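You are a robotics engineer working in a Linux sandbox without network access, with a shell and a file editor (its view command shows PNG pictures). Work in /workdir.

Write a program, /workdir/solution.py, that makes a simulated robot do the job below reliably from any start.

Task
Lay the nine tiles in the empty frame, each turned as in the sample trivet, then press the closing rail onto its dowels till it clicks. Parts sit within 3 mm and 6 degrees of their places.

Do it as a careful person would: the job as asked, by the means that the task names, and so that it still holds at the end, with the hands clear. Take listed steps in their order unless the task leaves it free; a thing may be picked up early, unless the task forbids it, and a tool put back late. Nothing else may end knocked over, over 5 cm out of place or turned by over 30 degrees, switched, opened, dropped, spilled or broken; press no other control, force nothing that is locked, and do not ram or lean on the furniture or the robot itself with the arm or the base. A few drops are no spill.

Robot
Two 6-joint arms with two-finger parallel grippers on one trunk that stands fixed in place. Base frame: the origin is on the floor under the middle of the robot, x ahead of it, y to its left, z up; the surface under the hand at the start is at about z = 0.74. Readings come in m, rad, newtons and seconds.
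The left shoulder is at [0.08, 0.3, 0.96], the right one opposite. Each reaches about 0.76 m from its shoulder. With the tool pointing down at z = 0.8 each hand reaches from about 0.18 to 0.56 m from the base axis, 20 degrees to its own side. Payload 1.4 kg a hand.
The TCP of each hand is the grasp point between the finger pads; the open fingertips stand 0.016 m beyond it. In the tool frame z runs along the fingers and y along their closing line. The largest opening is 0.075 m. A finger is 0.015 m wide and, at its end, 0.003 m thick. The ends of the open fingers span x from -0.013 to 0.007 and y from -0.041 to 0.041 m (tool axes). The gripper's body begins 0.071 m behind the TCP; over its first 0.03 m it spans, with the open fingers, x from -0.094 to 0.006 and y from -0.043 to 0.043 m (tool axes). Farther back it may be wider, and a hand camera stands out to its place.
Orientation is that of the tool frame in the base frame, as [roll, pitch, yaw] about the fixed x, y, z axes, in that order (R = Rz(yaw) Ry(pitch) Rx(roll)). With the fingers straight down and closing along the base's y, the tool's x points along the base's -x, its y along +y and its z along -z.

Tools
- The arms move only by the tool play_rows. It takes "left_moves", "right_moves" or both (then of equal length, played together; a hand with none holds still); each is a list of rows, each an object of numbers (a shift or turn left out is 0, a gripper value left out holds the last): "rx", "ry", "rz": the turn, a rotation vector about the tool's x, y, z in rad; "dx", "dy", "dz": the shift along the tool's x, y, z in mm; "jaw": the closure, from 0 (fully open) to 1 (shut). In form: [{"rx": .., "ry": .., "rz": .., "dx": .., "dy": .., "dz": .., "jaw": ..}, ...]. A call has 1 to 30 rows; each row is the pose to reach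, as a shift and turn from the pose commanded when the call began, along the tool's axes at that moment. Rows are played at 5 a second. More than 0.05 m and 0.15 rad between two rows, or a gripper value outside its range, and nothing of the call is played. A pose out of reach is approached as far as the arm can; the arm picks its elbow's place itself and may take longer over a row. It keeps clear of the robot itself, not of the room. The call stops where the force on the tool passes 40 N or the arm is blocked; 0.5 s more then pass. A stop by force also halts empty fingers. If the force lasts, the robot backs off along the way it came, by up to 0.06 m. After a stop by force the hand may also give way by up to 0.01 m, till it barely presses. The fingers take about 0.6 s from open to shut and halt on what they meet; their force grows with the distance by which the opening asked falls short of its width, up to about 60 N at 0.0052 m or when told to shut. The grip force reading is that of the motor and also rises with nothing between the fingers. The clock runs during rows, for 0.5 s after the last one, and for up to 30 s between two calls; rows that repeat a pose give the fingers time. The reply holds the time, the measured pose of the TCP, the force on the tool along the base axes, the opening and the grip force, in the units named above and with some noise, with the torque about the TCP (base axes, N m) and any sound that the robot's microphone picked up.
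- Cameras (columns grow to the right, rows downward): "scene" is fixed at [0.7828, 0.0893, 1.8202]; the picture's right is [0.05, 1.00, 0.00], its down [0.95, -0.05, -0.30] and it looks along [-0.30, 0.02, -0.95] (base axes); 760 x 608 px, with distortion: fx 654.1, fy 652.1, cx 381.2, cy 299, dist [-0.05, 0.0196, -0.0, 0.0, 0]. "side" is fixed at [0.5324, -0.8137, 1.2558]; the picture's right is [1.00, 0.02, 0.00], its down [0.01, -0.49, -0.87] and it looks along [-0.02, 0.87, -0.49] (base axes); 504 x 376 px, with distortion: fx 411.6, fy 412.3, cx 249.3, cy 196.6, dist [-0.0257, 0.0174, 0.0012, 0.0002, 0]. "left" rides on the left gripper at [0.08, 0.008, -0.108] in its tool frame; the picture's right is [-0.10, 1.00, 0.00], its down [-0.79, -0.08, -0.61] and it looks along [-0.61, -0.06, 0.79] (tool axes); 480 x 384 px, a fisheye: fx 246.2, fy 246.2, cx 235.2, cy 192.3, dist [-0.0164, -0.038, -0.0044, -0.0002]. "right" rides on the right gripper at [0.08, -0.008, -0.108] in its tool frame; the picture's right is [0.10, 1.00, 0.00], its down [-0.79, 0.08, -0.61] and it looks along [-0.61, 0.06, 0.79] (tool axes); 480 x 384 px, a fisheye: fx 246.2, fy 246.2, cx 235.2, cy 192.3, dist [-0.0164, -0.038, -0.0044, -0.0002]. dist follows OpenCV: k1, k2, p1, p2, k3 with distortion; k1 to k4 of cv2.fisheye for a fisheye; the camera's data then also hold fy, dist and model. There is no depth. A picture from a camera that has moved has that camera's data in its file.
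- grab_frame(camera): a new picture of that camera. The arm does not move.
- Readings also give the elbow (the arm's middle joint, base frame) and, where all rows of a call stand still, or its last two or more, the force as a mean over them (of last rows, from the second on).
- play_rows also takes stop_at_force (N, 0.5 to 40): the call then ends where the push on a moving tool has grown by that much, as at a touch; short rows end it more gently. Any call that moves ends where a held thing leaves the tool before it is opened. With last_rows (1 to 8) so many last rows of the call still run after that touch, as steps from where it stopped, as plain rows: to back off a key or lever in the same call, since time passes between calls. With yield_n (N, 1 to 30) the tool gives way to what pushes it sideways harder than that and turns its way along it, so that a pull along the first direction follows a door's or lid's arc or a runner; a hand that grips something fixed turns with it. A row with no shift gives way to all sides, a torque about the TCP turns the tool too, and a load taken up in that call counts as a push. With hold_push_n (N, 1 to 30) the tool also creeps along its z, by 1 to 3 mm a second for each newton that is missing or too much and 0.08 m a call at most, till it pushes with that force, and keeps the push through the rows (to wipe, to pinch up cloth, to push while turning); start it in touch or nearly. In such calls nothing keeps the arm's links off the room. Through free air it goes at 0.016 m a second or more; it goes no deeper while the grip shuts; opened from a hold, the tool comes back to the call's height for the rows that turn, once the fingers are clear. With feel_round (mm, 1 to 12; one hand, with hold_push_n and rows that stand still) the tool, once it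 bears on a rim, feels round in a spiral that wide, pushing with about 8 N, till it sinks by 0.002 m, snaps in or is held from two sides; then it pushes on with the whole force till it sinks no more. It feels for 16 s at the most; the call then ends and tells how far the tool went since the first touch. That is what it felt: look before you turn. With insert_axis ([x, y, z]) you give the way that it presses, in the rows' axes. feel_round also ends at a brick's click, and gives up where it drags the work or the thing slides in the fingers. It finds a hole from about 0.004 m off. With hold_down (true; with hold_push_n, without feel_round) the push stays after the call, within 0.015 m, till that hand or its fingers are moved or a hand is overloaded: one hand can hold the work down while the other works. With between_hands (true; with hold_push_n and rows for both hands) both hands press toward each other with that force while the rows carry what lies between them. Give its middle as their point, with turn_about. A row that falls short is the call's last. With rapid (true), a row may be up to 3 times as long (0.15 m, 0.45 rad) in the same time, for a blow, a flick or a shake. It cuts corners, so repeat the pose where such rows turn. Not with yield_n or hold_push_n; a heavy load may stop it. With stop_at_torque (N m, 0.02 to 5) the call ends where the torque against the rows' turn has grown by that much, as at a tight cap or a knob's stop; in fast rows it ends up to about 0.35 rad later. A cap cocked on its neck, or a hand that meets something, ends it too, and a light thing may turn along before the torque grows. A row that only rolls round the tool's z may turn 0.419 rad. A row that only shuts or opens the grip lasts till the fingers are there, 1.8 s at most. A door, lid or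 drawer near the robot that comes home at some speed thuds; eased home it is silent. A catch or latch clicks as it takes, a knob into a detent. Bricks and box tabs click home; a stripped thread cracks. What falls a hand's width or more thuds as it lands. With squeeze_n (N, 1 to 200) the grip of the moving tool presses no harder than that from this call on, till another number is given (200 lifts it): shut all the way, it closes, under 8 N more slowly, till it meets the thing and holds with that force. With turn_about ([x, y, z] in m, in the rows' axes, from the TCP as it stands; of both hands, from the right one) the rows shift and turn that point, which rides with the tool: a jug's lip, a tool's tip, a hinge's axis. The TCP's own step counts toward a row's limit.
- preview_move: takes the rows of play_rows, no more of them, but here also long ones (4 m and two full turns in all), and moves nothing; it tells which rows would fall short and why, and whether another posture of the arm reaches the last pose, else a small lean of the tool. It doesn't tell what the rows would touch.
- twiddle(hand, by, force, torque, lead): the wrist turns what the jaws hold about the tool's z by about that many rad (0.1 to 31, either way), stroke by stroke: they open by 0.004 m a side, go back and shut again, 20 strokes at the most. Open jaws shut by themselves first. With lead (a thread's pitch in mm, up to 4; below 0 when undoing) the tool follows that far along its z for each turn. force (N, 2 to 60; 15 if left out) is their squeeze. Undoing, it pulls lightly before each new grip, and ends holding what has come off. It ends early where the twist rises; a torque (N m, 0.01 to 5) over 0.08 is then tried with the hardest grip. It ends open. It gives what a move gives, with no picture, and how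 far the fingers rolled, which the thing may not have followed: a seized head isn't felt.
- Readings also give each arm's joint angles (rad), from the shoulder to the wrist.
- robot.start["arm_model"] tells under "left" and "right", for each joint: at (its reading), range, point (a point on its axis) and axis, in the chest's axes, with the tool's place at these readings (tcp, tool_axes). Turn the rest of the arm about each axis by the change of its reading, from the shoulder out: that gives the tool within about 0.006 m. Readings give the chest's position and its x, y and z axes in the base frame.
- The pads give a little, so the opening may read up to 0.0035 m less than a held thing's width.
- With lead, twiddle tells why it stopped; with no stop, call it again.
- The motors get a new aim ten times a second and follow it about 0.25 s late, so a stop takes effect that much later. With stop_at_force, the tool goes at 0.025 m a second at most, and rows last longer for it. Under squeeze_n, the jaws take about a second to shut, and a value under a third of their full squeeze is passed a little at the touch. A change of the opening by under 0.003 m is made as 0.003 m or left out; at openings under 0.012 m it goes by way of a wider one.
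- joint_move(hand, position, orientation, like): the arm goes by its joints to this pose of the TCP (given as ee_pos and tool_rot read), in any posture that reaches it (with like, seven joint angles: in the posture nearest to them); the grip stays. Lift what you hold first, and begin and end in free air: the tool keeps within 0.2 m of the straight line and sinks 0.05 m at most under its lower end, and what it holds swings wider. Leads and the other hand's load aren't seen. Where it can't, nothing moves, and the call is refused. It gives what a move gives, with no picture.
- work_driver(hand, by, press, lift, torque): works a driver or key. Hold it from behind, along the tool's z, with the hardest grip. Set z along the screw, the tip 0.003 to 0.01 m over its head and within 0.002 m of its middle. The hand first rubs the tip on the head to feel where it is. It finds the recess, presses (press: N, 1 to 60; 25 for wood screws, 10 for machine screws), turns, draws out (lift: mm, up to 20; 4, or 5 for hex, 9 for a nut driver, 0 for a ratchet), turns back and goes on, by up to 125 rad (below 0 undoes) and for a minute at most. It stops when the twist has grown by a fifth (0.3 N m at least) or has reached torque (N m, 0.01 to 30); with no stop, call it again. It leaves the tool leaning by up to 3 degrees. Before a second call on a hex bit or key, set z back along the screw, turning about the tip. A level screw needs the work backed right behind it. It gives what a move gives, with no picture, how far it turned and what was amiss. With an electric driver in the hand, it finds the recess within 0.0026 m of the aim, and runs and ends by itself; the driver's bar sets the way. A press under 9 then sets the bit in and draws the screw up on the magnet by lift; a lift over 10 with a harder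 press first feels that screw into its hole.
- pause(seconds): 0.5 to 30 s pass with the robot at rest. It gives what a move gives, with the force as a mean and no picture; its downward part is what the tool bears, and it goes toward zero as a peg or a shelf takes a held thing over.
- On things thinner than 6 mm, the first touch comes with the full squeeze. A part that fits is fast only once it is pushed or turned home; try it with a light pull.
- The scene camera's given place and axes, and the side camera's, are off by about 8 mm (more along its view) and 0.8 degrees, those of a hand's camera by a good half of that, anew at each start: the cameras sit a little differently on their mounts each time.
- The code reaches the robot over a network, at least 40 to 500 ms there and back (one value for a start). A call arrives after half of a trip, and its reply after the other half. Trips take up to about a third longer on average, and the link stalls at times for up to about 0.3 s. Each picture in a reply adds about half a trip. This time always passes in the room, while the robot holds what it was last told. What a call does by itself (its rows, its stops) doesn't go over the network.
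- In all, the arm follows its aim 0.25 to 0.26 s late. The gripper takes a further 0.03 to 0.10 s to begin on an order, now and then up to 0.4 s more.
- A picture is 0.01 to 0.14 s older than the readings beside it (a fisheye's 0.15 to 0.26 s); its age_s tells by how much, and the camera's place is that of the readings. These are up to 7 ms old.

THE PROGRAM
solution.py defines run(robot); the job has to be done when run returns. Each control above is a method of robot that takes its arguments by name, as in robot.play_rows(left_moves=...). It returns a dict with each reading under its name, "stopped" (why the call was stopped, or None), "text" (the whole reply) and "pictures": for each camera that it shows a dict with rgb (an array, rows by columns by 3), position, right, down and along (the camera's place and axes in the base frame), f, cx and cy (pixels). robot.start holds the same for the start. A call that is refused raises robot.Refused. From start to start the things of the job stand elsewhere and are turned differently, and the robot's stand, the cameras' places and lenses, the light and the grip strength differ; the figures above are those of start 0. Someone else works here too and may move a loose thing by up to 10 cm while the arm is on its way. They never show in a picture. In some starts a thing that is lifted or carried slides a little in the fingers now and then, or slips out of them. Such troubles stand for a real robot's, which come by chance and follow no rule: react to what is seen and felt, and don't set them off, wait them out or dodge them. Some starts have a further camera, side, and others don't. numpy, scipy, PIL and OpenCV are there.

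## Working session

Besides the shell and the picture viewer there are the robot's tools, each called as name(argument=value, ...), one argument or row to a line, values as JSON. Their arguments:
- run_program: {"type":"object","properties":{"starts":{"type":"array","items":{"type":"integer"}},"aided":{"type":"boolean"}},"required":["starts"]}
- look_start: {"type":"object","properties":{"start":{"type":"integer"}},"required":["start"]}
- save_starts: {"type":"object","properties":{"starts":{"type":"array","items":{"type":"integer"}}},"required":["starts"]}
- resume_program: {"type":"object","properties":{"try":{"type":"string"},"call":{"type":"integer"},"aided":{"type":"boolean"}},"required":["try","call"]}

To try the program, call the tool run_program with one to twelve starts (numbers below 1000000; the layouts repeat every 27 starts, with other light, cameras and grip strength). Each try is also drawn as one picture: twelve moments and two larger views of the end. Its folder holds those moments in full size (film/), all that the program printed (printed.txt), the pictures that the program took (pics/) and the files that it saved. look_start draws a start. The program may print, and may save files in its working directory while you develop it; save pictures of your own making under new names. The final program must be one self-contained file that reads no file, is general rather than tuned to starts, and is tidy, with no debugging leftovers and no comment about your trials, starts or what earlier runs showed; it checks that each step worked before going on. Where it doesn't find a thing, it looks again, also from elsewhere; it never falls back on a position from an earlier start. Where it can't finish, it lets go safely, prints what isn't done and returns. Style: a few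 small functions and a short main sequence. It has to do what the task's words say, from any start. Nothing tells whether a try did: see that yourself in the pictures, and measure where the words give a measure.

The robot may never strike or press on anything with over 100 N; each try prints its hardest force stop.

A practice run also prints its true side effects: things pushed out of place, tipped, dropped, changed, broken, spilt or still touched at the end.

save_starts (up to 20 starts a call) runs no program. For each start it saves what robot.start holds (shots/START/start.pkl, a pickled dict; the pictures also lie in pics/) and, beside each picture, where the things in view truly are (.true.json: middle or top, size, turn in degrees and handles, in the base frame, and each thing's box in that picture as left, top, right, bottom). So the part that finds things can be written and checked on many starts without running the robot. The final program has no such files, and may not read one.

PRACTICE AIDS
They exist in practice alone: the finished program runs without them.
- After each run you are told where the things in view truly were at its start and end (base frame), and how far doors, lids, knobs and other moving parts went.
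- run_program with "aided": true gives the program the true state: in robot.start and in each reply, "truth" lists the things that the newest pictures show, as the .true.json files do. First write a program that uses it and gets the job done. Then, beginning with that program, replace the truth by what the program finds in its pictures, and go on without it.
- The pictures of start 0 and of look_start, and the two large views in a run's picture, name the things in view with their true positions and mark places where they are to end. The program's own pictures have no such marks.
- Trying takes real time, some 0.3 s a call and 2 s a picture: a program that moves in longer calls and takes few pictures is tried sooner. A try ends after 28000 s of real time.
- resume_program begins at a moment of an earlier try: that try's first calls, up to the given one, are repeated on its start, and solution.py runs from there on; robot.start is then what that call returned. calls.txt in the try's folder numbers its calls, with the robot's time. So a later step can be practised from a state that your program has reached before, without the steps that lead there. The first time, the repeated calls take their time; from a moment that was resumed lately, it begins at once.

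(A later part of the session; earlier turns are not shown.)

```bash
cd /workdir && cat src/f_plan.py src/d_arm.py
```

```text
# ---------------------------------------------------------------- planning

LEANS = DEG * np.array([20, 10, 30, 0, 38, -10])  # of the fingers, the best first
LIFT = 45 * MM  # how high things are carried
COCKED = 4.5 * MM  # a rail's hole that is farther from home is not on its dowel

# A finger's sections (z, front x, thickness), and balls (x, y, z, radius) round the rest of the hand.
SECTIONS = MM * np.array([(15.7, -6, 2.5), (2.6, -18, 4), (-11.3, -27, 6.4), (-35.7, -43, 16), (-55, -94, 24)])
BULK = MM * np.array([(88, 8, -119, 20), (88, -8, -119, 20),
                      (-44, 0, -100, 48), (-44, 0, -150, 45), (-44, 0, -210, 55)])
KEEP_OUT = MM * np.array([(x, side * y, z, radius) for side in (1, -1) for x, y, z, radius in
                          ((0, 40, 15, 57), (0, 40, -70, 60), (-61, 27, -40, 76), (70, 0, -119, 79))])
ROBOT_STAND = Thing(Shape('stand', [((-150, -450, 0), (145, 450, 70), BLACK, BLACK)]), shift(z=TABLE))


@dataclass
class Step:
    """One thing to do, and the skill that does it. The grip is the tool's pose in the axes of the thing."""
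    skill: callable
    arm: Arm
    thing: Thing
    grip: np.ndarray
    goal: np.ndarray = None
    cell: tuple = None
    rested: bool = False


def hand_balls(gap):
    """The hand's outline as balls (x, y, z, radius) in the tool's axes."""
    z, front, thick = np.r_[SECTIONS[:1], between(SECTIONS, 3)].T
    one = np.vstack([np.c_[x + 0 * z, y + 0 * z, z] for x in (front, 6 * MM) for y in (0, thick)])
    return np.r_[np.pad(np.vstack(fingers(one, gap)), ((0, 0), (0, 1))), BULK]


def room(balls, pose, things):
    """The least distance between the balls, placed at pose, and the things."""
    least = 1.0
    for thing in things:
        points = apply(inv(thing.pose) @ pose, balls[:, :3])
        for low, high, _, _ in thing.shape.boxes:
            outside = np.maximum(low - points, points - high)
            least = min(least, (norm(np.maximum(outside, 0)) + np.minimum(outside.max(1), 0) - balls[:, 3]).min())
    return least


def obstacles(table, pose, but):
    """What is in the way at this place. Within the frame, its floor does not count."""
    frame = Thing(WALLS, table.frame.pose) if table.in_frame(pose) else table.frame
    return [frame, *(thing for thing in table.things(but) if thing is not table.frame)]


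def hand_room(table, pose, gap, but=None):
    """The room that the hand has at this pose and opening. Only the fingertips may come close to the ground."""
    balls = hand_balls(gap)
    heights = apply(pose, balls[:, :3])[:, 2] - balls[:, 3] - TABLE
    if heights.min() < FLOOR * table.in_frame(pose) + 1 * MM:
        return 0.0
    return min(heights[-len(BULK):].min() - 8 * MM, room(balls, pose, obstacles(table, pose, but)),
               room(balls, pose, [table.easel]) - 10 * MM)


def tips_at(x, depth, lean, roll=0.0):
    """The tool's pose with the fingertips at x and their lowest corner at a depth below zero."""
    return shift(x, 0, 5 * MM * abs(np.sin(lean)) - depth) @ pointing(lean, roll) @ shift(z=-TIP)


def grip_depth(grip):
    """How far the fingertips reach below the top of the thing."""
    return -apply(grip, FINGER)[:, 2].min()


def width_of(shape):
    return 2 * shape.boxes[0][1][1]


def grips(shape):
    """The ways to hold a thing, the best first."""
    if shape is RAIL:
        return [turn(z=side * np.pi) @ tips_at(x * MM, depth * MM, lean) for lean in np.sort(LEANS[:-1])
                for x, depth in ((0, 6), (-35, 7), (35, 7), (-65, 7), (0, 3.2)) for side in range(2)]
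    return [turn(z=side * QUARTER) @ tips_at(-13 * MM, 7 * MM, lean) for lean in LEANS for side in range(4)]


def pusher(lean):
    """The grip in which the front edges of the fingers touch a tile's near face."""
    tool = tips_at(0, 5.5 * MM, lean)
    edge = apply(tool, FINGER[3::-1])
    return shift(-25 * MM - max(edge[0, 0], np.interp(0, edge[:, 2], edge[:, 0]))) @ tool


def launch_of(cell):
    """Where a tile is lowered: outer ones a finger's room from the wall, middle ones half way into their gap."""
    return shift(ROW_STOPS[cell[0]] - (5 if cell[1] else 28) * MM, cell[1] * 42.5 * MM, THICK)


def reaching(table, arms, choices, *poses):
    """The first arm and grip that serve at all these poses in the frame, with room to rise."""
    for grip, arm in itertools.product(choices, sorted(arms, key=lambda arm: arm.distance(table.frame.pose))):
        tools = [table.frame.pose @ pose @ grip for pose in poses]
        if arm.reaches(*tools, above(tools[-1], LIFT)):
            return arm, grip
    raise Failed('no arm reaches a place in the frame')


def holds_at(table, arms, thing, pose):
    """The (arm, grip number) pairs that can take or leave the thing at this pose, and what each costs."""
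    costs = {}
    for number, grip in enumerate(grips(thing.shape)):
        tool = pose @ grip
        near = [arm for arm in arms if 0.15 < arm.distance(tool) < 0.68]
        space = hand_room(table, tool, width_of(thing.shape) + 10 * MM, thing) if near else 0
        for arm in near if space > 2 * MM else ():
            if arm.reaches(tool, above(tool, LIFT)):
                costs[arm, number] = 0.003 * number + 30 * max(0, 12 * MM - space) + table.grudge(arm, tool)
    return costs


def free_spots(table, thing):
    """Poses on the table with room round them, where a thing can be put down to be taken anew."""
    spots, others = [], table.things(thing) + [ROBOT_STAND]
    reach = thing.shape.radius + (20 if thing.shape is RAIL else 30) * MM
    for target in ((0.32, 0), (0.36, -0.2), (0.36, 0.2)):
        grid = plane_grid(shift(*target, TABLE + 5 * MM), (0.12, 0.12), 0.02).reshape(-1, 3)
        for place in sorted(grid, key=lambda point: norm(point[:2] - target)):
            if room(np.array([[0, 0, 0, reach]]), shift(*place), others) > 0:
                spots.append(table.resting(thing.shape, shift(*place)))
                break
    return [spot @ turn(z=yaw + 1e-3) for spot in spots for yaw in np.arange(0, 2 * np.pi, QUARTER)]


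def last_steps(table, arms, thing, cell):
    """The steps that put a tile in its cell or the rail on its dowels, with their costs, by (arm, grip number)."""
    if cell:
        goals = [launch_of(cell) @ turn(z=table.pattern[cell][1] * QUARTER + yaw)
                 for yaw in np.arange(0, 2 * np.pi - 0.1, thing.shape.period)]
    else:
        goals = [RAIL_SEAT, RAIL_SEAT @ turn(z=np.pi)]
    steps = {}
    for (number, grip), goal, arm in itertools.product(enumerate(grips(thing.shape)), goals, arms):
        tool = table.frame.pose @ goal @ grip
        suits = (goal @ grip)[1, 1] > 0.9 if cell else tilt_of(tool) > 155 * DEG and abs(grip[0, 3]) < 0.02
        if suits and arm.reaches(tool, above(tool, LIFT), shift(8 * MM) @ tool):
            steps[arm, number] = 0.0, Step(lay_tile if cell else set_rail, arm, thing, grip, goal, cell)
    return steps


def relay_steps(table, thing, spots, onward=None):
    """The steps that leave the thing at a spot from which one of the onward steps can be made."""
    steps = {}
    for spot, holds in spots:
        costs = [0] if onward is None else [onward[hold][0] + holds[hold] for hold in holds.keys() & onward.keys()]
        for (arm, number), cost in holds.items() if costs else ():
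            cost += 1 + min(costs) + 0.5 * apart(spot, table.frame.pose)
            if cost < steps.get((arm, number), [np.inf])[0]:
                steps[arm, number] = cost, Step(put_down, arm, thing, grips(thing.shape)[number], spot)
    return steps


def first_steps(table, arms, things, cell, aside=False):
    """The (cost, step) pairs that start one of these things on its way to a cell, to the dowels or aside."""
    starts = [(thing, holds_at(table, arms, thing, thing.pose)) for thing in things]
    ahead, spots = None if aside else last_steps(table, arms, things[0], cell), None
    for _ in range(4 * any(holds for _, holds in starts)):
        options = [(ahead[hold][0] + holds[hold] + apart(thing.pose, table.frame.pose),
                    replace(ahead[hold][1], thing=thing))
                   for thing, holds in starts for hold in holds if hold in (ahead or ())]
        if options:
            return options
        spots = spots or [(spot, holds_at(table, arms, things[0], spot)) for spot in free_spots(table, things[0])]
        ahead = relay_steps(table, things[0], spots, ahead)
    return []


def slides(table, arms, thing):
    """The (cost, pose) pairs for the places that a thing can slide to, the handiest first."""
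    outline = np.pad(thing.shape.points[thing.shape.points[:, 2] < 0] * [1, 1, 0.3], ((0, 0), (0, 1)))
    others, ends = [table.easel, *obstacles(table, thing.pose, thing)], []
    for angle, length in itertools.product(np.arange(0, 360, 20) * DEG, (0.03, 0.06, 0.09, 0.13)):
        way = np.array([np.cos(angle), np.sin(angle)])
        space = min(room(outline, shift(*far * way) @ thing.pose, others) for far in np.arange(length, 0.005, -0.015))
        end = shift(*length * way) @ thing.pose
        awkward = (max(0, min(arm.distance(end) for arm in arms) - 0.53) + max(0, 0.3 - end[0, 3])
                   + 0.1 * table.in_frame(end, thing.shape.radius))
        ends.append((awkward + 0.2 * length + 8 * max(0, 12 * MM - space), end))
    return sorted(ends, key=lambda slide: slide[0])


def drag_steps(table, arms, thing):
    """The (cost, step) pairs that slide a thing with closed fingertips: a tile by its top, the rail from behind."""
    options, ends = [], slides(table, arms, thing)[:24]
    for arm, lean, roll in itertools.product(arms, DEG * np.array([25, 0, 40, 50, 56]), (QUARTER, -QUARTER)):
        for cost, end in ends:
            way = (inv(thing.pose) @ end)[:2, 3] / apart(thing.pose, end)
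            x, y = np.clip(apply(inv(thing.pose), arm.base)[:2], -12 * MM, 12 * MM)
            point = shift(3 * x, -np.sign(way[1]) * 20 * MM) if thing.shape is RAIL else shift(x, y)
            grip = point @ turn(z=arm.bearing(thing.pose) - yaw_of(thing.pose)) @ tips_at(0, 0, lean, roll)
            tools = [thing.pose @ grip, end @ grip]
            if ((thing.shape is not RAIL or abs(way[1]) > 0.8) and arm.distance(tools[0]) < 0.74
                    and min(hand_room(table, tool, 0, thing) for tool in tools) > 3 * MM
                    and arm.reaches(*tools, above(tools[0], 30 * MM))):
                options.append((cost + 0.02 * lean + table.grudge(arm, tools[0]), Step(drag, arm, thing, grip, end)))
                break
    return options


def closing_step(table, arms):
    """The press on a rail that is on both its dowels, or the swing of an end that is not."""
    if not table.rail:
        return None
    skill, place, yaws = press_rail, shift(*RAIL_SEAT[:3, 3]), [0]
    ends = off_seat(table.rail.pose)
    if ends.max() > COCKED:
        skill, yaws = swing_rail, [QUARTER, -QUARTER]
        place = shift(0, np.sign(ends[1] - ends[0]) * 65 * MM, 5 * MM) @ place
    choices = [turn(z=yaw) @ tips_at(0, 0, lean * DEG) for lean in (0, 8, 16, 24, 32) for yaw in yaws]
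    arm, grip = reaching(table, arms, choices, place)
    return Step(skill, arm, table.frame, place @ grip)


def mending_step(table, arms):
    """A push for a laid tile that is short of its cell, or the spreading of a row that has no room for its middle."""
    if table.strays():
        return None
    for cell in table.short_cells():
        tile = table.laid[cell].moved(table.frame.pose)
        x, y = table.laid[cell].pose[:2, 3]
        arm, grip = reaching(table, arms, map(pusher, LEANS[[2, 0, 4, 1]]),
                             shift(x - 10 * MM, y, THICK), shift(ROW_STOPS[cell[0]], y, THICK))
        return Step(push_home, arm, tile, grip, cell=cell)
    for row in ROW_STOPS:
        if table.is_narrow(row):
            place = shift(ROW_STOPS[row], 0, THICK)
            arm, grip = reaching(table, arms, [tips_at(4 * MM, 6 * MM, lean) for lean in LEANS], place)
            return Step(spread_row, arm, table.frame, place @ grip, cell=(row, 0))
    return None


def moving_step(table, arms):
    """The best step that clears the frame of a stray thing, or else brings on a tile, or at last the rail."""
    strays = table.strays()
    needs = [(cell, [thing for thing in table.loose if thing.shape is (table.pattern[cell][0] if cell else RAIL)])
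             for cell in table.open_cells() or [None]]
    needs = [(None, strays[:1])] if strays else [(cell, things) for cell, things in needs if things]
    options = [option for cell, things in needs for option in first_steps(table, arms, things, cell, bool(strays))]
    if not options:
        options = [option for _, things in needs for thing in things for option in drag_steps(table, arms, thing)]
    return min(options, key=lambda option: option[0], default=(0, None))[1]

# ---------------------------------------------------------------- the arms

OPENING = 75 * MM
TIP = 16 * MM

# Outlines of the gripper in the tool's axes; a finger's y counts from its pad.
FINGER = MM * np.array([(-42.7, 0, -35.7), (-26.8, 0, -11.3), (-18.1, 0, 2.6), (-6, 0, 15.7), (3.7, 0, 15.7),
                        (6, 0.8, 13.7), (6, 1.9, 12.3), (6, 6.4, -12.9), (6, 14.3, -31.9), (6, 23, -53)])
FINGER_ROOT = MM * np.array([(6, 25, -70), (-65, 0, -70)])
PALM = MM * np.array([(10, -70, -66), (10, 70, -66), (10, 70, -160), (10, -70, -160)])

JOINTS = [0, 1, 3, 4, 5, 6]  # the readings of the joints that move
STICTION = np.array([3.5, 15, 6, 11, 6.5, 6]) * 1e-3  # how far each stops short of its aim
SCATTER = np.array([1.3, 3, 3.5, 4, 2.5, 2]) * 1e-3  # how uncertain a small step of it is
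SPARE = np.array([0.05, 0.08, 0.27, 0.06, 0.06, 0.08])  # how far a plan keeps it off its limits
BIAS_DOUBT = np.r_[MM * np.array([15, 15, 5]), DEG * np.array([1, 1, 1, 3, 3, 3])]  # of its base and joints


def fingers(outline, gap):
    """An outline of one finger, placed on both, in the tool's axes."""
    one = outline + [0, gap / 2, 0]
    return one, one * [1, -1, 1]


def find_mount(picture, nominal, gap):
    """The camera's true place on the hand, from the dark outline of the fingers in its picture."""
    grey = np.log(cv2.GaussianBlur(picture['rgb'].astype(np.float32).mean(2), (0, 0), 0.8) + 10)
    one, other = fingers(between(FINGER, 4), gap)
    points = apply(inv(nominal), np.r_[one, other[::-1]])
    pixels = project(picture, points)
    outward = normals(pixels, pixels + np.vstack([np.gradient(side, axis=0) for side in np.split(pixels, 2)]))
    best = np.zeros(3)
    for step, count, width in ((1.5, 11, 2.5), (0.5, 4, 1.3), (0.15, 4, 1.0)):
        trials = best + np.array(list(itertools.product(range(-count, count + 1), repeat=3))) * step * MM * [1, 1, 1.5]
        pixels = project(picture, points - trials[:, None])
        outside, inside = (sample(grey, pixels + side * width * outward) for side in (1, -1))
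        contrast = np.tanh(2 * (outside - inside)).mean(1)
        best = trials[contrast.argmax()]
    return nominal @ shift(*best), contrast.max()


def pointing(lean, roll=0.0):
    """The tool's turn with the fingers down and leaning toward x, the hand camera behind them."""
    return turn(y=-lean) @ turn(z=roll) @ turn(y=np.pi)


class Arm:
    """One arm. Poses are true ones: the readings, put right by what the hand camera has measured."""

    def __init__(self, robot, name):
        self.robot, self.name, self.reading = robot, name, robot.start
        model, chest = robot.start['arm_model'][name], np.array(robot.start['chest position'])
        self.zero = np.array(model['at'])[JOINTS]
        self.limits = np.array(model['range'])[JOINTS].T + [[0.05], [-0.05]]
        self.limits[0, 2] = 0.45
        self.pivots = np.array(model['point'])[JOINTS] + chest
        self.axes = np.array(model['axis'])[JOINTS] / norm(np.array(model['axis'])[JOINTS])[:, None]
        self.home = pose_of(chest + model['tcp'], model['tool_axes'])
        self.base = self.pivots[0]
        self.bias, self.doubt = np.zeros(9), np.diag(BIAS_DOUBT ** 2)
        self.rest_shift, self.rest_turn = np.zeros(3), np.eye(4)
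        self.sag, self.stiction = np.zeros(6), STICTION
        self.note(robot.start)
        self.mount, self.contrast = inv(self.read_pose) @ camera_pose(robot.start['pictures'][name]), 0.0
        self.aim, self.load = self.joints, None

    # ---- kinematics

    def chain(self, joints):
        """The tool's pose at these joint angles, and how it moves with each of them."""
        pose, axes, pivots = np.eye(4), np.zeros((6, 3)), np.zeros((6, 3))
        for i, (axis, pivot, angle) in enumerate(zip(self.axes, self.pivots, joints - self.zero)):
            axes[i], pivots[i] = pose[:3, :3] @ axis, apply(pose, pivot)
            step = turn(*axis * angle)
            step[:3, 3] = pivot - step[:3, :3] @ pivot
            pose = pose @ step
        pose = pose @ self.home
        return pose, np.c_[np.cross(axes, pose[:3, 3] - pivots), axes].T

    def solve(self, goal, joints, low, high):
        """The joint angles that come nearest to the goal, and whether they reach it."""
        weight, last = np.array([1, 1, 1, 0.2, 0.2, 0.2]), np.inf
        for _ in range(40):
            pose, slope = self.chain(joints)
            miss, slope = weight * difference(goal, pose), weight[:, None] * slope
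            if norm(miss) < 2e-5 or abs(last - norm(miss)) < 0.01 * norm(miss):
                break
            for _ in range(2):
                step = slope.T @ np.linalg.solve(slope @ slope.T + 2e-5 * np.eye(6), miss)
                slope = slope * np.where(step < 0, joints > low, joints < high)
            joints, last = np.clip(joints + step * min(1, 0.5 / np.abs(step).max()), low, high), norm(miss)
        return joints, norm(miss) < 3e-4

    def true_pose(self, joints):
        return shift(*self.bias[:3] + self.rest_shift) @ self.chain(joints + self.bias[3:])[0] @ self.rest_turn

    def joints_for(self, pose, guess=None, spare=0.0):
        """The joint readings for a true pose, and whether the arm reaches it with the spare angles left."""
        goal = shift(*-self.bias[:3] - self.rest_shift) @ pose @ inv(self.rest_turn)
        if guess is None:
            x, y = goal[:2, 3] - self.base[:2]
            side, mirror = apply(turn(z=-np.arctan2(y, x)), goal[:3, 1]), self.axes[0, 2]
            guess = np.array([mirror * np.arctan2(y, x), 0.8, 1.4, 0.8, QUARTER, mirror * np.arctan2(*side[:2])])
        low, high = self.limits + self.bias[3:]
        joints, reached = self.solve(goal, guess + self.bias[3:], low + spare, high - spare)
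        return joints - self.bias[3:], reached

    def distance(self, pose):
        return norm(pose[:2, 3] - self.base[:2])

    def bearing(self, pose):
        return np.arctan2(*(pose[:2, 3] - self.base[:2])[::-1])

    def reaches(self, *poses):
        """Whether the arm gets to all these poses, with the hand clear of the robot itself."""
        for pose in poses:
            joints, reached = self.joints_for(pose, spare=SPARE)
            tool = self.chain(joints)[0]
            folded = self.distance(tool @ shift(*BULK[0, :3])) < 0.1
            if not reached or folded or room(KEEP_OUT, tool, [ROBOT_STAND]) < 0:
                return False
        return True

    # ---- readings and calibration

    def note(self, reply):
        self.reading = reply
        self.gap = reply[self.name + '_finger_gap']
        self.read_pose = shift(*reply[self.name + '_ee_pos'])
        self.read_pose[:3, :3] = Rotation.from_euler('xyz', reply[self.name + '_tool_rot']).as_matrix()
        self.joints = self.solve(self.read_pose, np.array(reply[self.name + '_joint angles'])[JOINTS], -9, 9)[0]

    @property
    def pose(self):
        return self.true_pose(self.joints)

    def correct(self, pose):
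        """Takes in a measured pose of the tool: learns the joints' offsets and keeps the rest as it is here."""
        self.rest_shift, self.rest_turn = np.zeros(3), np.eye(4)
        slope = np.c_[np.eye(6)[:, :3], self.chain(self.joints + self.bias[3:])[1]]
        self.doubt += np.diag(np.r_[[0.5 * MM] * 3, [0.05 * DEG] * 6] ** 2)
        noise = np.diag(np.array([4 * MM, 4 * MM, 2 * MM, DEG, DEG, 1.5 * DEG]) ** 2)
        gain = self.doubt @ slope.T @ inv(slope @ self.doubt @ slope.T + noise)
        self.bias = self.bias + gain @ difference(pose, self.pose)
        self.doubt = self.doubt - gain @ slope @ self.doubt
        model = self.pose
        self.rest_shift = pose[:3, 3] - model[:3, 3]
        self.rest_turn[:3, :3] = model[:3, :3].T @ pose[:3, :3]

    def call(self, control, **arguments):
        try:
            self.note(getattr(self.robot, control)(**arguments))
        except self.robot.Refused as refusal:
            raise Failed(f'the {self.name} arm: {refusal}') from None

    def photograph(self):
        return self.robot.grab_frame(camera=self.name)['pictures'][self.name]

    def measure_mount(self):
        """Takes the camera's place from a new picture if the fingers stand out better than before."""
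        picture = self.photograph()
        mount, contrast = find_mount(picture, inv(self.read_pose) @ camera_pose(picture), self.gap)
        if contrast > self.contrast:
            self.mount, self.contrast = mount, contrast

    def view(self):
        """A new picture from the hand camera, without the gripper's own parts."""
        view, pose = View(self.photograph(), self.pose @ self.mount), self.pose
        for outline in fingers(np.r_[FINGER, FINGER_ROOT], self.gap):
            view.hide(apply(pose, outline))
        view.hide(apply(pose, PALM))
        return view

    # ---- motion

    def play(self, aims, jaw=None, **options):
        """Plays rows to the joint aims, in as many calls as it takes."""
        for first in range(0, len(aims), 30):
            chunk, origin = aims[first:first + 30], inv(self.chain(self.aim)[0])
            steps = [twist(origin @ self.chain(aim)[0]) * [1e3, 1e3, 1e3, 1, 1, 1] for aim in chunk]
            rows = [dict(zip(('dx', 'dy', 'dz', 'rx', 'ry', 'rz'), step.tolist())) for step in steps]
            if jaw is not None:
                rows[0]['jaw'] = jaw
            self.call('play_rows', **{self.name + '_moves': rows}, **options)
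            self.aim = chunk[-1]
            if self.reading['stopped']:
                self.aim = self.joints
                raise Failed(f"the {self.name} arm stopped: {self.reading['stopped']}")
            if 'out of reach' in self.reading['text']:
                self.aim = self.joints
                with suppress(Failed):
                    self.jump(self.joints)

    def jump(self, joints):
        """Goes by the joints to these angles, which also makes the robot's aim known."""
        pose = self.chain(joints)[0]
        self.call('joint_move', hand=self.name, position=pose[:3, 3].tolist(), like=np.insert(joints, 2, 0).tolist(),
                  orientation=Rotation.from_matrix(pose[:3, :3]).as_euler('xyz').tolist())
        self.aim = joints

    def follow(self, path, free=True, **options):
        """Leads the joints through the path. Each is aimed ahead by its friction, which is learnt in free air."""
        aims = [self.aim]
        for here, there in zip([self.joints, *path], path):
            ways = np.sign(there - here)
            lead = self.sag + ways * self.stiction
            for aim in [here + lead] * (len(aims) == 1) + [there + lead]:
                step = twist(inv(self.chain(aims[-1])[0]) @ self.chain(aim)[0])
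                count = 2 + int(max(norm(step[:3]) / 0.045, norm(step[3:]) / 0.135))
                aims += list(np.linspace(aims[-1], aim, count)[1:])
        self.play(aims[1:] + aims[-1:], **options)
        short = np.clip(path[-1] - self.joints, -0.012, 0.012) * np.abs(ways) * free
        self.sag = np.clip(self.sag + 0.35 * short, -0.02, 0.02)
        self.stiction = np.clip(self.stiction + 0.1 * ways * short, 0.5 * STICTION, 1.6 * STICTION)

    def nudge(self, goal, tolerance):
        """A small move. Joints move in jerks, so only those are used that do more good than harm."""
        miss = difference(goal, self.pose) / tolerance
        slope = self.chain(self.joints + self.bias[3:])[1] / tolerance[:, None]
        options = []
        for used in list(itertools.product((0, 1), repeat=6))[1:]:
            step = np.linalg.lstsq(slope * used, miss, rcond=None)[0] * used
            options.append((norm(miss - slope @ step) ** 2 + ((slope * used * SCATTER) ** 2).sum(), step))
        self.follow([self.joints + min(options, key=lambda option: option[0])[1]])

    def way(self, joints, goal):
        """Joint angles along a line to the goal, straight except near the shoulder, with the lean changing evenly."""
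        end, path = self.joints_for(goal)[0], []
        start, goal = self.true_pose(joints), self.true_pose(end)
        least = min(0.3, self.distance(start), self.distance(goal))
        count = int(max(norm(goal[:3, 3] - start[:3, 3]) / 0.022, np.abs(end - joints).max() / 0.07)) + 2
        for part in (1 - np.cos(np.arange(1, count) * np.pi / count)) / 2:
            guess, blend = joints + part * (end - joints), start + part * (goal - start)
            pose = self.true_pose(guess)
            pose = pose @ turn(*np.cross(blend[2, :3] / norm(blend[2, :3]), pose[2, :3]))
            pose[:3, 3] = blend[:3, 3]
            pose[:2, 3] += (pose[:2, 3] - self.base[:2]) * max(0, least / self.distance(pose) - 1)
            path.append(self.joints_for(pose, guess)[0])
        return path + [end]

    def move(self, *goals, **options):
        if norm(difference(goals[-1], self.true_pose(self.joints_for(goals[-1])[0]))[:3]) > 15 * MM:
            raise Failed(f'the {self.name} arm does not reach a place')
        path = [self.joints]
        for goal in goals:
            path += self.way(path[-1], goal)
        self.follow(path[1:], **options)

    def is_at(self, goal, tolerance):
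        return np.all(np.abs(difference(goal, self.pose)) < tolerance)

    def settle(self, goal, tolerance):
        """Goes to the goal, the last of the way in small moves."""
        if not self.is_at(goal, 5 * tolerance):
            self.move(goal)
        for _ in range(6):
            if not self.is_at(goal, tolerance):
                self.nudge(goal, tolerance)

    def set_gap(self, gap, **options):
        if abs(gap - self.gap) > 2 * MM:
            self.play([self.aim] * 3, jaw=float(np.clip(1 - gap / OPENING, 0, 1)), **options)
```

```bash
cd /workdir && cat src/a_geom.py src/b_things.py src/c_vision.py
```

```text
"""Lays nine tiles in a trivet frame as in the sample, then presses the closing rail onto its dowels.

The fixed camera maps the table. All close work is steered by the hand cameras, which measure the
things against the fingers. Tiles go in row by row from the back wall: each is set down a little
short of its cell, where there is room for the fingers, and is then pushed home with the fingertips.
"""
import itertools
from contextlib import suppress
from dataclasses import dataclass, replace

import cv2
import numpy as np
from scipy import fft, ndimage
from scipy.spatial.transform import Rotation

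MM = 0.001
DEG = np.pi / 180
QUARTER = np.pi / 2


class Failed(Exception):
    """A step did not work."""


# ---------------------------------------------------------------- poses (4 x 4 matrices)

def shift(x=0.0, y=0.0, z=0.0):
    pose = np.eye(4)
    pose[:3, 3] = x, y, z
    return pose


def turn(x=0.0, y=0.0, z=0.0):
    pose = np.eye(4)
    pose[:3, :3] = cv2.Rodrigues(np.array([x, y, z], float))[0]
    return pose


def inv(pose):
    return np.linalg.inv(pose)


def norm(vectors):
    return np.linalg.norm(vectors, axis=-1)


def apply(pose, points):
    return np.asarray(points) @ pose[:3, :3].T + pose[:3, 3]


def twist(pose):
    """The shift and the rotation vector of a pose."""
    return np.r_[pose[:3, 3], Rotation.from_matrix(pose[:3, :3]).as_rotvec()]


def untwist(six):
    """The pose with this shift and rotation vector."""
    return shift(*six[:3]) @ turn(*six[3:])


def difference(goal, pose):
    """The shift and the turn, along the base axes, that lead from pose to goal."""
    return np.r_[goal[:3, 3] - pose[:3, 3], twist(goal @ inv(pose))[3:]]


def pose_of(position, axes):
    pose = shift(*position)
    pose[:3, :3] = Rotation.from_matrix(np.transpose(axes)).as_matrix()
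    return pose


def yaw_of(pose):
    return np.arctan2(pose[1, 0] - pose[0, 1], pose[0, 0] + pose[1, 1])


def tilt_of(pose):
    return np.arccos(np.clip(pose[2, 2], -1, 1))


def apart(one, other):
    """The distance between two poses, seen from above."""
    return norm(one[:2, 3] - other[:2, 3])


def level(pose, z):
    """The same place and yaw, lying flat at height z."""
    return shift(pose[0, 3], pose[1, 3], z) @ turn(z=yaw_of(pose))


def above(pose, height):
    return shift(z=height) @ pose


def wrap(angle, period=2 * np.pi):
    return (angle + period / 2) % period - period / 2


def between(corners, count):
    """So many points on each leg of a line through the corners."""
    parts = (np.arange(count)[:, None] + 0.5) / count
    return (corners[:-1, None] + parts * np.diff(corners, axis=0)[:, None]).reshape(-1, corners.shape[1])


# ---------------------------------------------------------------- the things and their looks

TABLE = 0.74
THICK = 11 * MM  # of a tile and of the rail
FLOOR = 10 * MM  # the frame's floor, over the table
PITCH = 51 * MM  # from cell to cell
DOWEL = 85 * MM  # from the frame's middle, along both its axes
ROW_STOPS = {1: 51 * MM, 0: 0.8 * MM, -1: -49.3 * MM}  # where each row lies when it is pushed home
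CELLS = [(row, column) for row in (1, 0, -1) for column in (1, -1, 0)]

GREY, PINE, WALNUT, CLAY, BLACK = (135, 135, 125), (190, 150, 90), (85, 55, 40), (125, 85, 60), (20, 15, 10)
BLUE, WHITE, YELLOW, RED, GREEN = (35, 65, 135), (215, 215, 195), (215, 170, 30), (175, 70, 35), (55, 120, 65)


def ring(x, y, radii):
    angles = np.arange(len(radii)) * 2 * np.pi / len(radii)
    return np.c_[x + radii * np.cos(angles), y + radii * np.sin(angles)]


def disc(x, y, radius):
    return ring(x, y, np.full(int(20 + 1.5 * radius), radius))


def mirrored(*half):
    return np.array([*half, *((-x, y) for x, y in half[::-1] if x)], float)


class Shape:
    """Boxes (low corner, high corner, top colour, side colour) and marks on the first one's top, in mm.

    It looks the same after a turn by period. To count as seen, the share agreement of its edges has to show.
    """

    def __init__(self, name, boxes, marks=(), period=2 * np.pi, margin=0.0, agreement=0.45):
        self.name, self.period, self.margin, self.agreement = name, period, margin, agreement
        self.boxes = [(np.array(low) * MM, np.array(high) * MM, top, 0.7 * np.array(side))
                      for low, high, top, side in boxes]
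        self.radius = max(norm(corner[:2]) for box in self.boxes for corner in box[:2])
        low, high = np.array(boxes[0][0][:2]), np.array(boxes[0][1][:2])
        self.paint = np.full((*(np.round(10 * (high - low)).astype(int)[::-1] + 1), 3), boxes[0][2], np.uint8)
        edges = [edge for box in boxes for edge in self.box_edges(*box[:2])]
        for colour, outline in marks:
            cv2.fillPoly(self.paint, [np.round(160 * (outline - low)).astype(np.int32)], colour, shift=4)
            edges += [(np.r_[point, 0], np.r_[along, 0]) for point, along in self.mark_edges(outline)
                      if np.all((point > low + 1.5) & (point < high - 1.5))]
        self.points, self.along = np.transpose(edges, (1, 0, 2)) * MM

    @staticmethod
    def box_edges(low, high):
        for axis, side, z in itertools.product((0, 1), (low, high), (low[2], high[2])):
            for value in np.linspace(low[axis] + 2, high[axis] - 2, int((high[axis] - low[axis]) / 6) + 3):
                point = np.array([side[0], side[1], z], float)
                point[axis] = value
                yield point, np.eye(3)[axis]

    @staticmethod
    def mark_edges(outline):
        for corner, side in zip(outline, np.roll(outline, -1, 0) - outline):
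            for part in np.linspace(0, 1, int(norm(side) / 4) + 3)[1:-1]:
                yield corner + part * side, side / norm(side)


def tile_shape(name, colour, marks, period=2 * np.pi):
    return Shape(name, [((-25, -25, -11), (25, 25, 0), colour, CLAY)], marks, period)


TILES = [
    tile_shape('blue tile', BLUE, [
        *((colour, disc(-25, -25, r)) for colour, r in ((WHITE, 42), (BLUE, 37.2), (WHITE, 25.3), (GREEN, 15))),
        *((YELLOW, disc(x, y, 2.75)) for x, y in ((4.7, -15.45), (-2.95, -2.95), (-15.45, 4.7))),
        (WHITE, np.array([(5.8, 5.8), (17.4, 10.1), (20.8, 20.8), (10.1, 17.4)]))]),
    tile_shape('yellow tile', YELLOW, [
        (WHITE, mirrored((25, 13.8), (25, 25))), (BLUE, mirrored((25, 17), (25, 25))),
        (WHITE, mirrored((8.1, -25), (15.2, -7.8), (0, 12))), (RED, mirrored((4, -25), (9.55, -8.3), (0, 5.7))),
        (BLUE, disc(18.6, 6.2, 2.65)), (BLUE, disc(-18.6, 6.2, 2.65))]),
    tile_shape('green tile', GREEN, [
        (WHITE, ring(0, 0, np.tile([24.2, 12], 8))), (RED, disc(0, 0, 7.5)), (YELLOW, disc(0, 0, 2.9))], QUARTER),
]
RAIL = Shape('rail', [((-93.5, -8.5, -11), (93.5, 8.5, 0), WALNUT, WALNUT)],
             [(BLACK, disc(85, 0, 3.3)), (BLACK, disc(-85, 0, 3.3))], np.pi, margin=12 * MM, agreement=0.3)
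RAIL_ON_EDGE = Shape('rail', [((-93.5, -5.5, -17), (93.5, 5.5, 0), WALNUT, WALNUT)], (), np.pi, 12 * MM)
WALL_BOXES = [((76.5, -93.8, 0), (93.8, 93.8, 6), WALNUT, WALNUT), ((-76, 76.5, 0), (76.5, 93.8, 6), WALNUT, WALNUT),
              ((-76, -93.8, 0), (76.5, -76.5, 6), WALNUT, WALNUT)]
FRAME = Shape('frame', [((-93.8, -93.8, -8), (93.8, 93.8, 0), PINE, PINE), *WALL_BOXES], margin=2 * MM, agreement=0.6)
WALLS = Shape('walls', WALL_BOXES + [((-88, y - 3, 0), (-82, y + 3, 10), PINE, PINE) for y in (85, -85)])
EASEL = Shape('easel', [((-165, -120, -60), (110, 120, 5), WALNUT, WALNUT)])
EASEL_TILT = 55 * DEG
RAIL_SEAT = shift(-DOWEL, 0, THICK) @ turn(z=QUARTER)
LEANING = shift(110 * MM, 0, 12 * MM) @ turn(y=28 * DEG)  # a tile that leans on the frame's side


def off_seat(pose):
    """How far the right and the left hole of a rail, posed in the frame's axes, are from their places at home."""
    holes = apply(pose, [(DOWEL, 0, 0), (-DOWEL, 0, 0)])
    return norm(holes[holes[:, 1].argsort()] - [(-DOWEL, -DOWEL, THICK), (-DOWEL, DOWEL, THICK)])


@dataclass(eq=False)
class Thing:
    """The pose is that of the middle of the top; the frame's is on its floor, with x toward the back wall."""
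    shape: Shape
    pose: np.ndarray

    def moved(self, motion):
        return Thing(self.shape, motion @ self.pose)


# ---------------------------------------------------------------- seeing

OPPONENT = np.array([[0.4, 0.4, 0.4], [0.7, -0.7, 0], [0.4, 0.4, -0.8]], np.float32).T  # light, red, yellow

# How far a fit may shift and turn a thing, along and about its own axes.
FREE = np.array([0.02, 0.02, 0.02, 0.1, 0.1, 0.1])
FLAT = np.array([0.02, 0.02, 1e-5, 1e-4, 1e-4, 0.1])
PLAY = np.array([1 * MM, 1 * MM, 1e-5, 1e-4, 1e-4, 0.02])


def project(picture, points):
    """Pixels of points given in the camera's own axes."""
    x, y, z = np.moveaxis(points, -1, 0)
    k = picture['dist']
    if picture['model'] == 'fisheye':
        r = np.hypot(x, y) + 1e-12
        angle = np.minimum(np.arctan2(r, z), 1.3)
        scale = angle * np.polyval([*k[::-1], 1], angle ** 2) / r
        u, v = x * scale, y * scale
    else:
        x, y = x / z, y / z
        r2 = x * x + y * y
        scale = np.polyval([k[4], k[1], k[0], 1], r2)
        u = x * scale + 2 * k[2] * x * y + k[3] * (r2 + 2 * x * x)
        v = y * scale + 2 * k[3] * x * y + k[2] * (r2 + 2 * y * y)
    return np.stack([picture['f'] * u + picture['cx'], picture['fy'] * v + picture['cy']], -1)


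def sample(image, pixels):
    return cv2.remap(image, pixels.astype(np.float32), None, cv2.INTER_LINEAR)


def normals(pixels, ahead):
    along = ahead - pixels
    return np.c_[along[:, 1], -along[:, 0]] / (norm(along)[:, None] + 1e-12)


def camera_pose(picture):
    return pose_of(picture['position'], [picture['right'], picture['down'], picture['along']])


class View:
    """A picture, the camera's pose and the part of the picture that nothing hides."""

    def __init__(self, picture, pose):
        self.picture, self.pose = picture, pose
        self.image = picture['rgb'].astype(np.float32) @ OPPONENT
        self.clear = np.ones(self.image.shape[:2], np.float32)
        if picture['model'] == 'fisheye':
            v, u = np.indices(self.clear.shape)
            self.clear[np.hypot(u - picture['cx'], v - picture['cy']) > 0.93 * picture['f']] = 0

    def pixels(self, points):
        return project(self.picture, apply(inv(self.pose), points))

    def rays(self, pixels):
        c = self.picture
        undistort = cv2.fisheye.undistortPoints if c['model'] == 'fisheye' else cv2.undistortPoints
        matrix = np.array([[c['f'], 0, c['cx']], [0, c['fy'], c['cy']], [0, 0, 1.0]])
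        flat = undistort(pixels.reshape(-1, 1, 2).astype(float), matrix, np.array(c['dist'], float))[:, 0]
        return np.c_[flat, np.ones(len(flat))] @ self.pose[:3, :3].T

    def hide(self, outline):
        """Leaves out what lies within a closed outline in space."""
        pixels = self.pixels(between(np.r_[outline, outline[:1]], 8))
        polygon = [np.round(pixels).astype(np.int32)]
        cv2.fillPoly(self.clear, polygon, 0)
        cv2.polylines(self.clear, polygon, True, 0, 3)

    def hide_thing(self, thing):
        """Leaves out what a thing covers."""
        for low, high, _, _ in thing.shape.boxes:
            corners = apply(thing.pose, list(itertools.product(*zip(low, high))))
            hull = cv2.convexHull(self.pixels(corners).astype(np.float32), returnPoints=False)
            self.hide(corners[hull[:, 0]])


def cast(origin, rays, things):
    """The colour that each ray meets, and after how many of its lengths."""
    colour, depth = np.full((len(rays), 3), GREY, np.float32), np.full(len(rays), np.inf)
    for thing in things:
        start, ways = apply(inv(thing.pose), origin), (rays @ thing.pose[:3, :3]).T + 1e-12
        for index, (low, high, top, side) in enumerate(thing.shape.boxes):
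            one, other = (low - start)[:, None] / ways, (high - start)[:, None] / ways
            entries = np.minimum(one, other)
            entry = entries.max(0)
            hit = np.flatnonzero((entry < np.maximum(one, other).min(0)) & (entry > 0) & (entry < depth))
            depth[hit], colour[hit] = entry[hit], side
            hit = hit[entries[2, hit] == entry[hit]]
            u, v = np.round(1e4 * ((start - low)[:2, None] + ways[:2, hit] * entry[hit])).astype(int)
            colour[hit] = top if index else thing.shape.paint[v, u]
    return colour @ OPPONENT, depth


def plane_grid(plane, half, step):
    """Points on a pose's xy plane, out to half on each side."""
    x, y = (np.arange(-round(h / step), round(h / step) + 1) * step for h in np.broadcast_to(half, 2))
    return apply(plane, np.stack(np.meshgrid(x, y, 0.0, indexing='ij'), -1)[:, :, 0])


def template(things, plane, eye, step):
    """How the things look on the plane from eye, and which part of that counts."""
    shape = things[0].shape
    grid = plane_grid(plane, shape.radius + shape.margin, step / 2)[:-1, :-1]
    colour, depth = cast(eye, grid.reshape(-1, 3) - eye, things)
    covered = (depth < (np.inf if shape.margin else 1 + 1e-6)).reshape(grid.shape[:2])
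    mask = (ndimage.distance_transform_edt(~covered) * step / 2 <= shape.margin).astype(np.float32)
    colour = cv2.GaussianBlur(colour.reshape(grid.shape), (0, 0), 2)
    keep = slice((len(grid) // 2) % 2, None, 2)
    return colour[keep, keep], mask[keep, keep]


def likeness(view, plane, half, step, templates, tint=1):
    """The correlation of each template with the picture at each place of the plane, and those places."""
    size = len(templates[0][1])
    grid = plane_grid(plane, np.asarray(half) + size // 2 * step, step)
    pixels = view.pixels(grid)
    spacing = np.median(norm(np.diff(pixels, axis=1)))
    seen = sample(cv2.GaussianBlur(view.image, (0, 0), 0.3 + 0.6 * spacing), pixels)
    shape = [fft.next_fast_len(n, True) for n in seen.shape[:2]]
    rows, columns = np.array(seen.shape[:2]) - size + 1

    def spectra(colour, weight):
        colour = colour * np.float32(tint)
        layers = np.dstack([np.ones_like(weight), (colour ** 2).sum(2), colour]) * weight[..., None]
        return fft.rfft2(np.moveaxis(layers, 2, 0), shape)

    picture, scores = spectra(seen, sample(view.clear, pixels)), []
    for colour, mask in templates:
        model = spectra(colour, mask).conj()
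        sums = fft.irfft2(np.array([*(picture * model[0]), *(picture[0] * model[1:]),
                                    (picture[2:] * model[2:]).sum(0)]), shape)[:, :rows, :columns]
        count = np.maximum(sums[0], 1)
        spread = [np.maximum(sums[i] - (sums[i + 1:i + 4] ** 2).sum(0) / count, 0) + 40 * count for i in (1, 5)]
        shared = sums[9] - (sums[2:5] * sums[6:9]).sum(0) / count
        scores.append(shared / np.sqrt(spread[0] * spread[1]) * np.minimum(1, count / mask.sum() / 0.4))
    return np.array(scores), grid[size // 2:size // 2 + rows, size // 2:size // 2 + columns]


def candidates(view, thing, half, swing, riders=(), tint=1):
    """Yields (score, pose) where the thing may lie, within half of its place and swing of its yaw."""
    shape, plane = thing.shape, thing.pose
    step = min(max(2 * MM, shape.radius / 30), 4 * MM)
    pace = 2.5 * step / shape.radius
    count = int(min(swing, shape.period / 2) / pace + 0.5)
    spins = [turn(z=yaw) for yaw in np.arange(-count, count + 1) * pace]
    eye = view.pose[:3, 3] if np.max(half) < 0.2 else apply(plane, [0, 0, 10.0])
    templates = [template([t.moved(plane @ spin @ inv(plane)) for t in (thing, *riders)], plane, eye, step)
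                 for spin in spins]
    scores, places = likeness(view, plane, half, step, templates, tint)
    best = scores.max(0)
    peaks = np.argwhere((best == ndimage.maximum_filter(best, 11)) & (best > 0.4))
    for i, j in sorted(peaks, key=lambda peak: -best[tuple(peak)]):
        yield best[i, j], shift(*places[i, j] - plane[:3, 3]) @ plane @ spins[scores[:, i, j].argmax()]


def find_edges(view, group, others, scale):
    """Seeks the edges of a group of things in the picture, each across its expected place.

    Gives, for the edge points that should show: their thing's number, their place on it, where they were found,
    their normals and their weights.
    """
    eye, scene = view.pose[:3, 3], [*group, *others]
    parts = [np.c_[thing.shape.points, thing.shape.along][::1 if thing is group[0] else 3] for thing in group]
    owners = np.repeat(np.arange(len(group)), [len(part) for part in parts])
    own, along = np.hsplit(np.vstack(parts), 2)
    points, ahead = (in_base(group, owners, own + reach * along) for reach in (0, 0.1))
    pixels = view.pixels(points)
    across = normals(pixels, view.pixels(ahead))
    lines = pixels[:, None] + across[:, None] * (np.arange(36)[:, None] - 17.5) * scale / 2
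    keep = np.flatnonzero((sample(view.clear, lines[:, 14:22]).min(1) > 0.99)
                          & (cast(eye, points - eye, scene)[1] > 0.995))
    if len(keep) < 12:
        return None
    wanted = cast(eye, view.rays(lines[keep, 10:26]), scene)[0].reshape(-1, 16, 3)
    shows = norm(wanted[:, 9] - wanted[:, 6]) > 25
    if shows.sum() < 12:
        return None
    keep = keep[shows]
    wanted = np.diff(ndimage.gaussian_filter1d(wanted[shows], 2.0, axis=1, mode='nearest'), axis=1)
    seen = np.diff(sample(cv2.GaussianBlur(view.image, (0, 0), 0.6 * scale), lines[keep]), axis=1)
    seen = np.lib.stride_tricks.sliding_window_view(seen, 15, axis=1)
    score = np.einsum('nsck,nkc->ns', seen, wanted / norm(norm(wanted))[:, None, None])
    score /= np.sqrt((seen ** 2).sum((2, 3)) + 30)
    peak = (score[:, 1:-1] - 0.0006 * (np.arange(19) - 9) ** 2).argmax(1) + 1
    before, top, after = (score[np.arange(len(peak)), peak + i] for i in (-1, 0, 1))
    offset = peak - 10 + np.clip((after - before) / np.maximum(4 * top - 2 * (before + after), 1e-6), -1, 1)
    found = pixels[keep] + across[keep] * offset[:, None] * scale / 2
    return owners[keep], own[keep], found, across[keep], top ** 2 * (top > 0.6)


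def in_base(group, owners, points):
    """Points, each given in the axes of one thing of the group, in the base frame."""
    poses = np.array([thing.pose for thing in group])[owners]
    return np.einsum('nij,nj->ni', poses[:, :3, :3], points) + poses[:, :3, 3]


def displaced(group, twists):
    """The group, moved as a whole by the first twist, and each further thing also by a twist of its own."""
    motion = group[0].pose @ untwist(twists[0]) @ inv(group[0].pose)
    return [group[0].moved(motion), *(Thing(rider.shape, motion @ rider.pose @ untwist(own))
                                      for rider, own in zip(group[1:], twists[1:]))]


def fit(view, thing, others=(), riders=(), slack=FREE, scales=(3, 2, 1.4, 1, 1)):
    """The pose that brings the edges of a thing and its riders onto those in the picture, and the share that agree."""
    group, stiffness = [thing, *riders], np.r_[slack, np.tile(PLAY, len(riders))] ** -2
    x, numbers = np.zeros((len(group), 6)), np.arange(len(group))[:, None]
    for scale in scales:
        edges = find_edges(view, displaced(group, x), others, scale)
        if edges is None:
            return thing.pose, 0.0
        owners, points, found, across, weight = edges
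        nudges = [0, *(1e-5 * axis * which for which in (numbers == 0, numbers > 0) for axis in np.eye(6))]
        miss, *nudged = [((view.pixels(in_base(displaced(group, x + nudge), owners, points)) - found) * across).sum(1)
                         for nudge in nudges[:13 if riders else 7]]
        slopes = (np.array(nudged) - miss) / 1e-5
        slope = np.vstack([slopes[:6], *(slopes[6:] * (owners == number) for number in numbers[1:])])
        for width in (4, 2, 1, 0.7, 0.5, 0.5):
            trust = slope * weight / (1 + (miss / (width * scale)) ** 2) ** 2 / scale ** 2
            change = -np.linalg.solve(trust @ slope.T + np.diag(stiffness), trust @ miss + x.ravel() * stiffness)
            x, miss = x + change.reshape(-1, 6), miss + change @ slope
    return thing.pose @ untwist(x[0]), np.mean((np.abs(miss) < 0.8) & (weight > 0))


def guesses(view, thing, half, swing, riders):
    """Poses to try: the expected one, and for each likely place, one for a moved thing and one for a turned camera."""
    yield thing.pose
    eye = view.pose[:3, 3]
    for _, pose in itertools.islice(candidates(view, thing, half, swing, riders), 3):
        yield pose
        if apart(pose, thing.pose) > 12 * MM:
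            one, other = thing.pose[:3, 3] - eye, pose[:3, 3] - eye
            yield shift(*eye) @ turn(*np.cross(one / norm(one), other / norm(other))) @ shift(*-eye) @ thing.pose


def fits(view, thing, others=(), riders=(), half=15 * MM, swing=6 * DEG, slack=FREE):
    """Yields the fits of a thing at and round its expected pose."""
    for guess in guesses(view, thing, half, swing, riders):
        carried = [rider.moved(guess @ inv(thing.pose)) for rider in riders]
        yield fit(view, Thing(thing.shape, guess), others, carried, slack)


def best_of(found, least):
    """The pose of the best of these fits, or None if none agrees by more than least. A good one ends the search."""
    best = None
    for pose, agreement in found:
        if agreement > least:
            best, least = pose, agreement + 0.02
        if agreement > 0.75:
            break
    return best


def locate(view, thing, *scene, **search):
    """The thing's pose in the view; None if it does not show near its expected one."""
    return best_of(fits(view, thing, *scene, **search), thing.shape.agreement)
```

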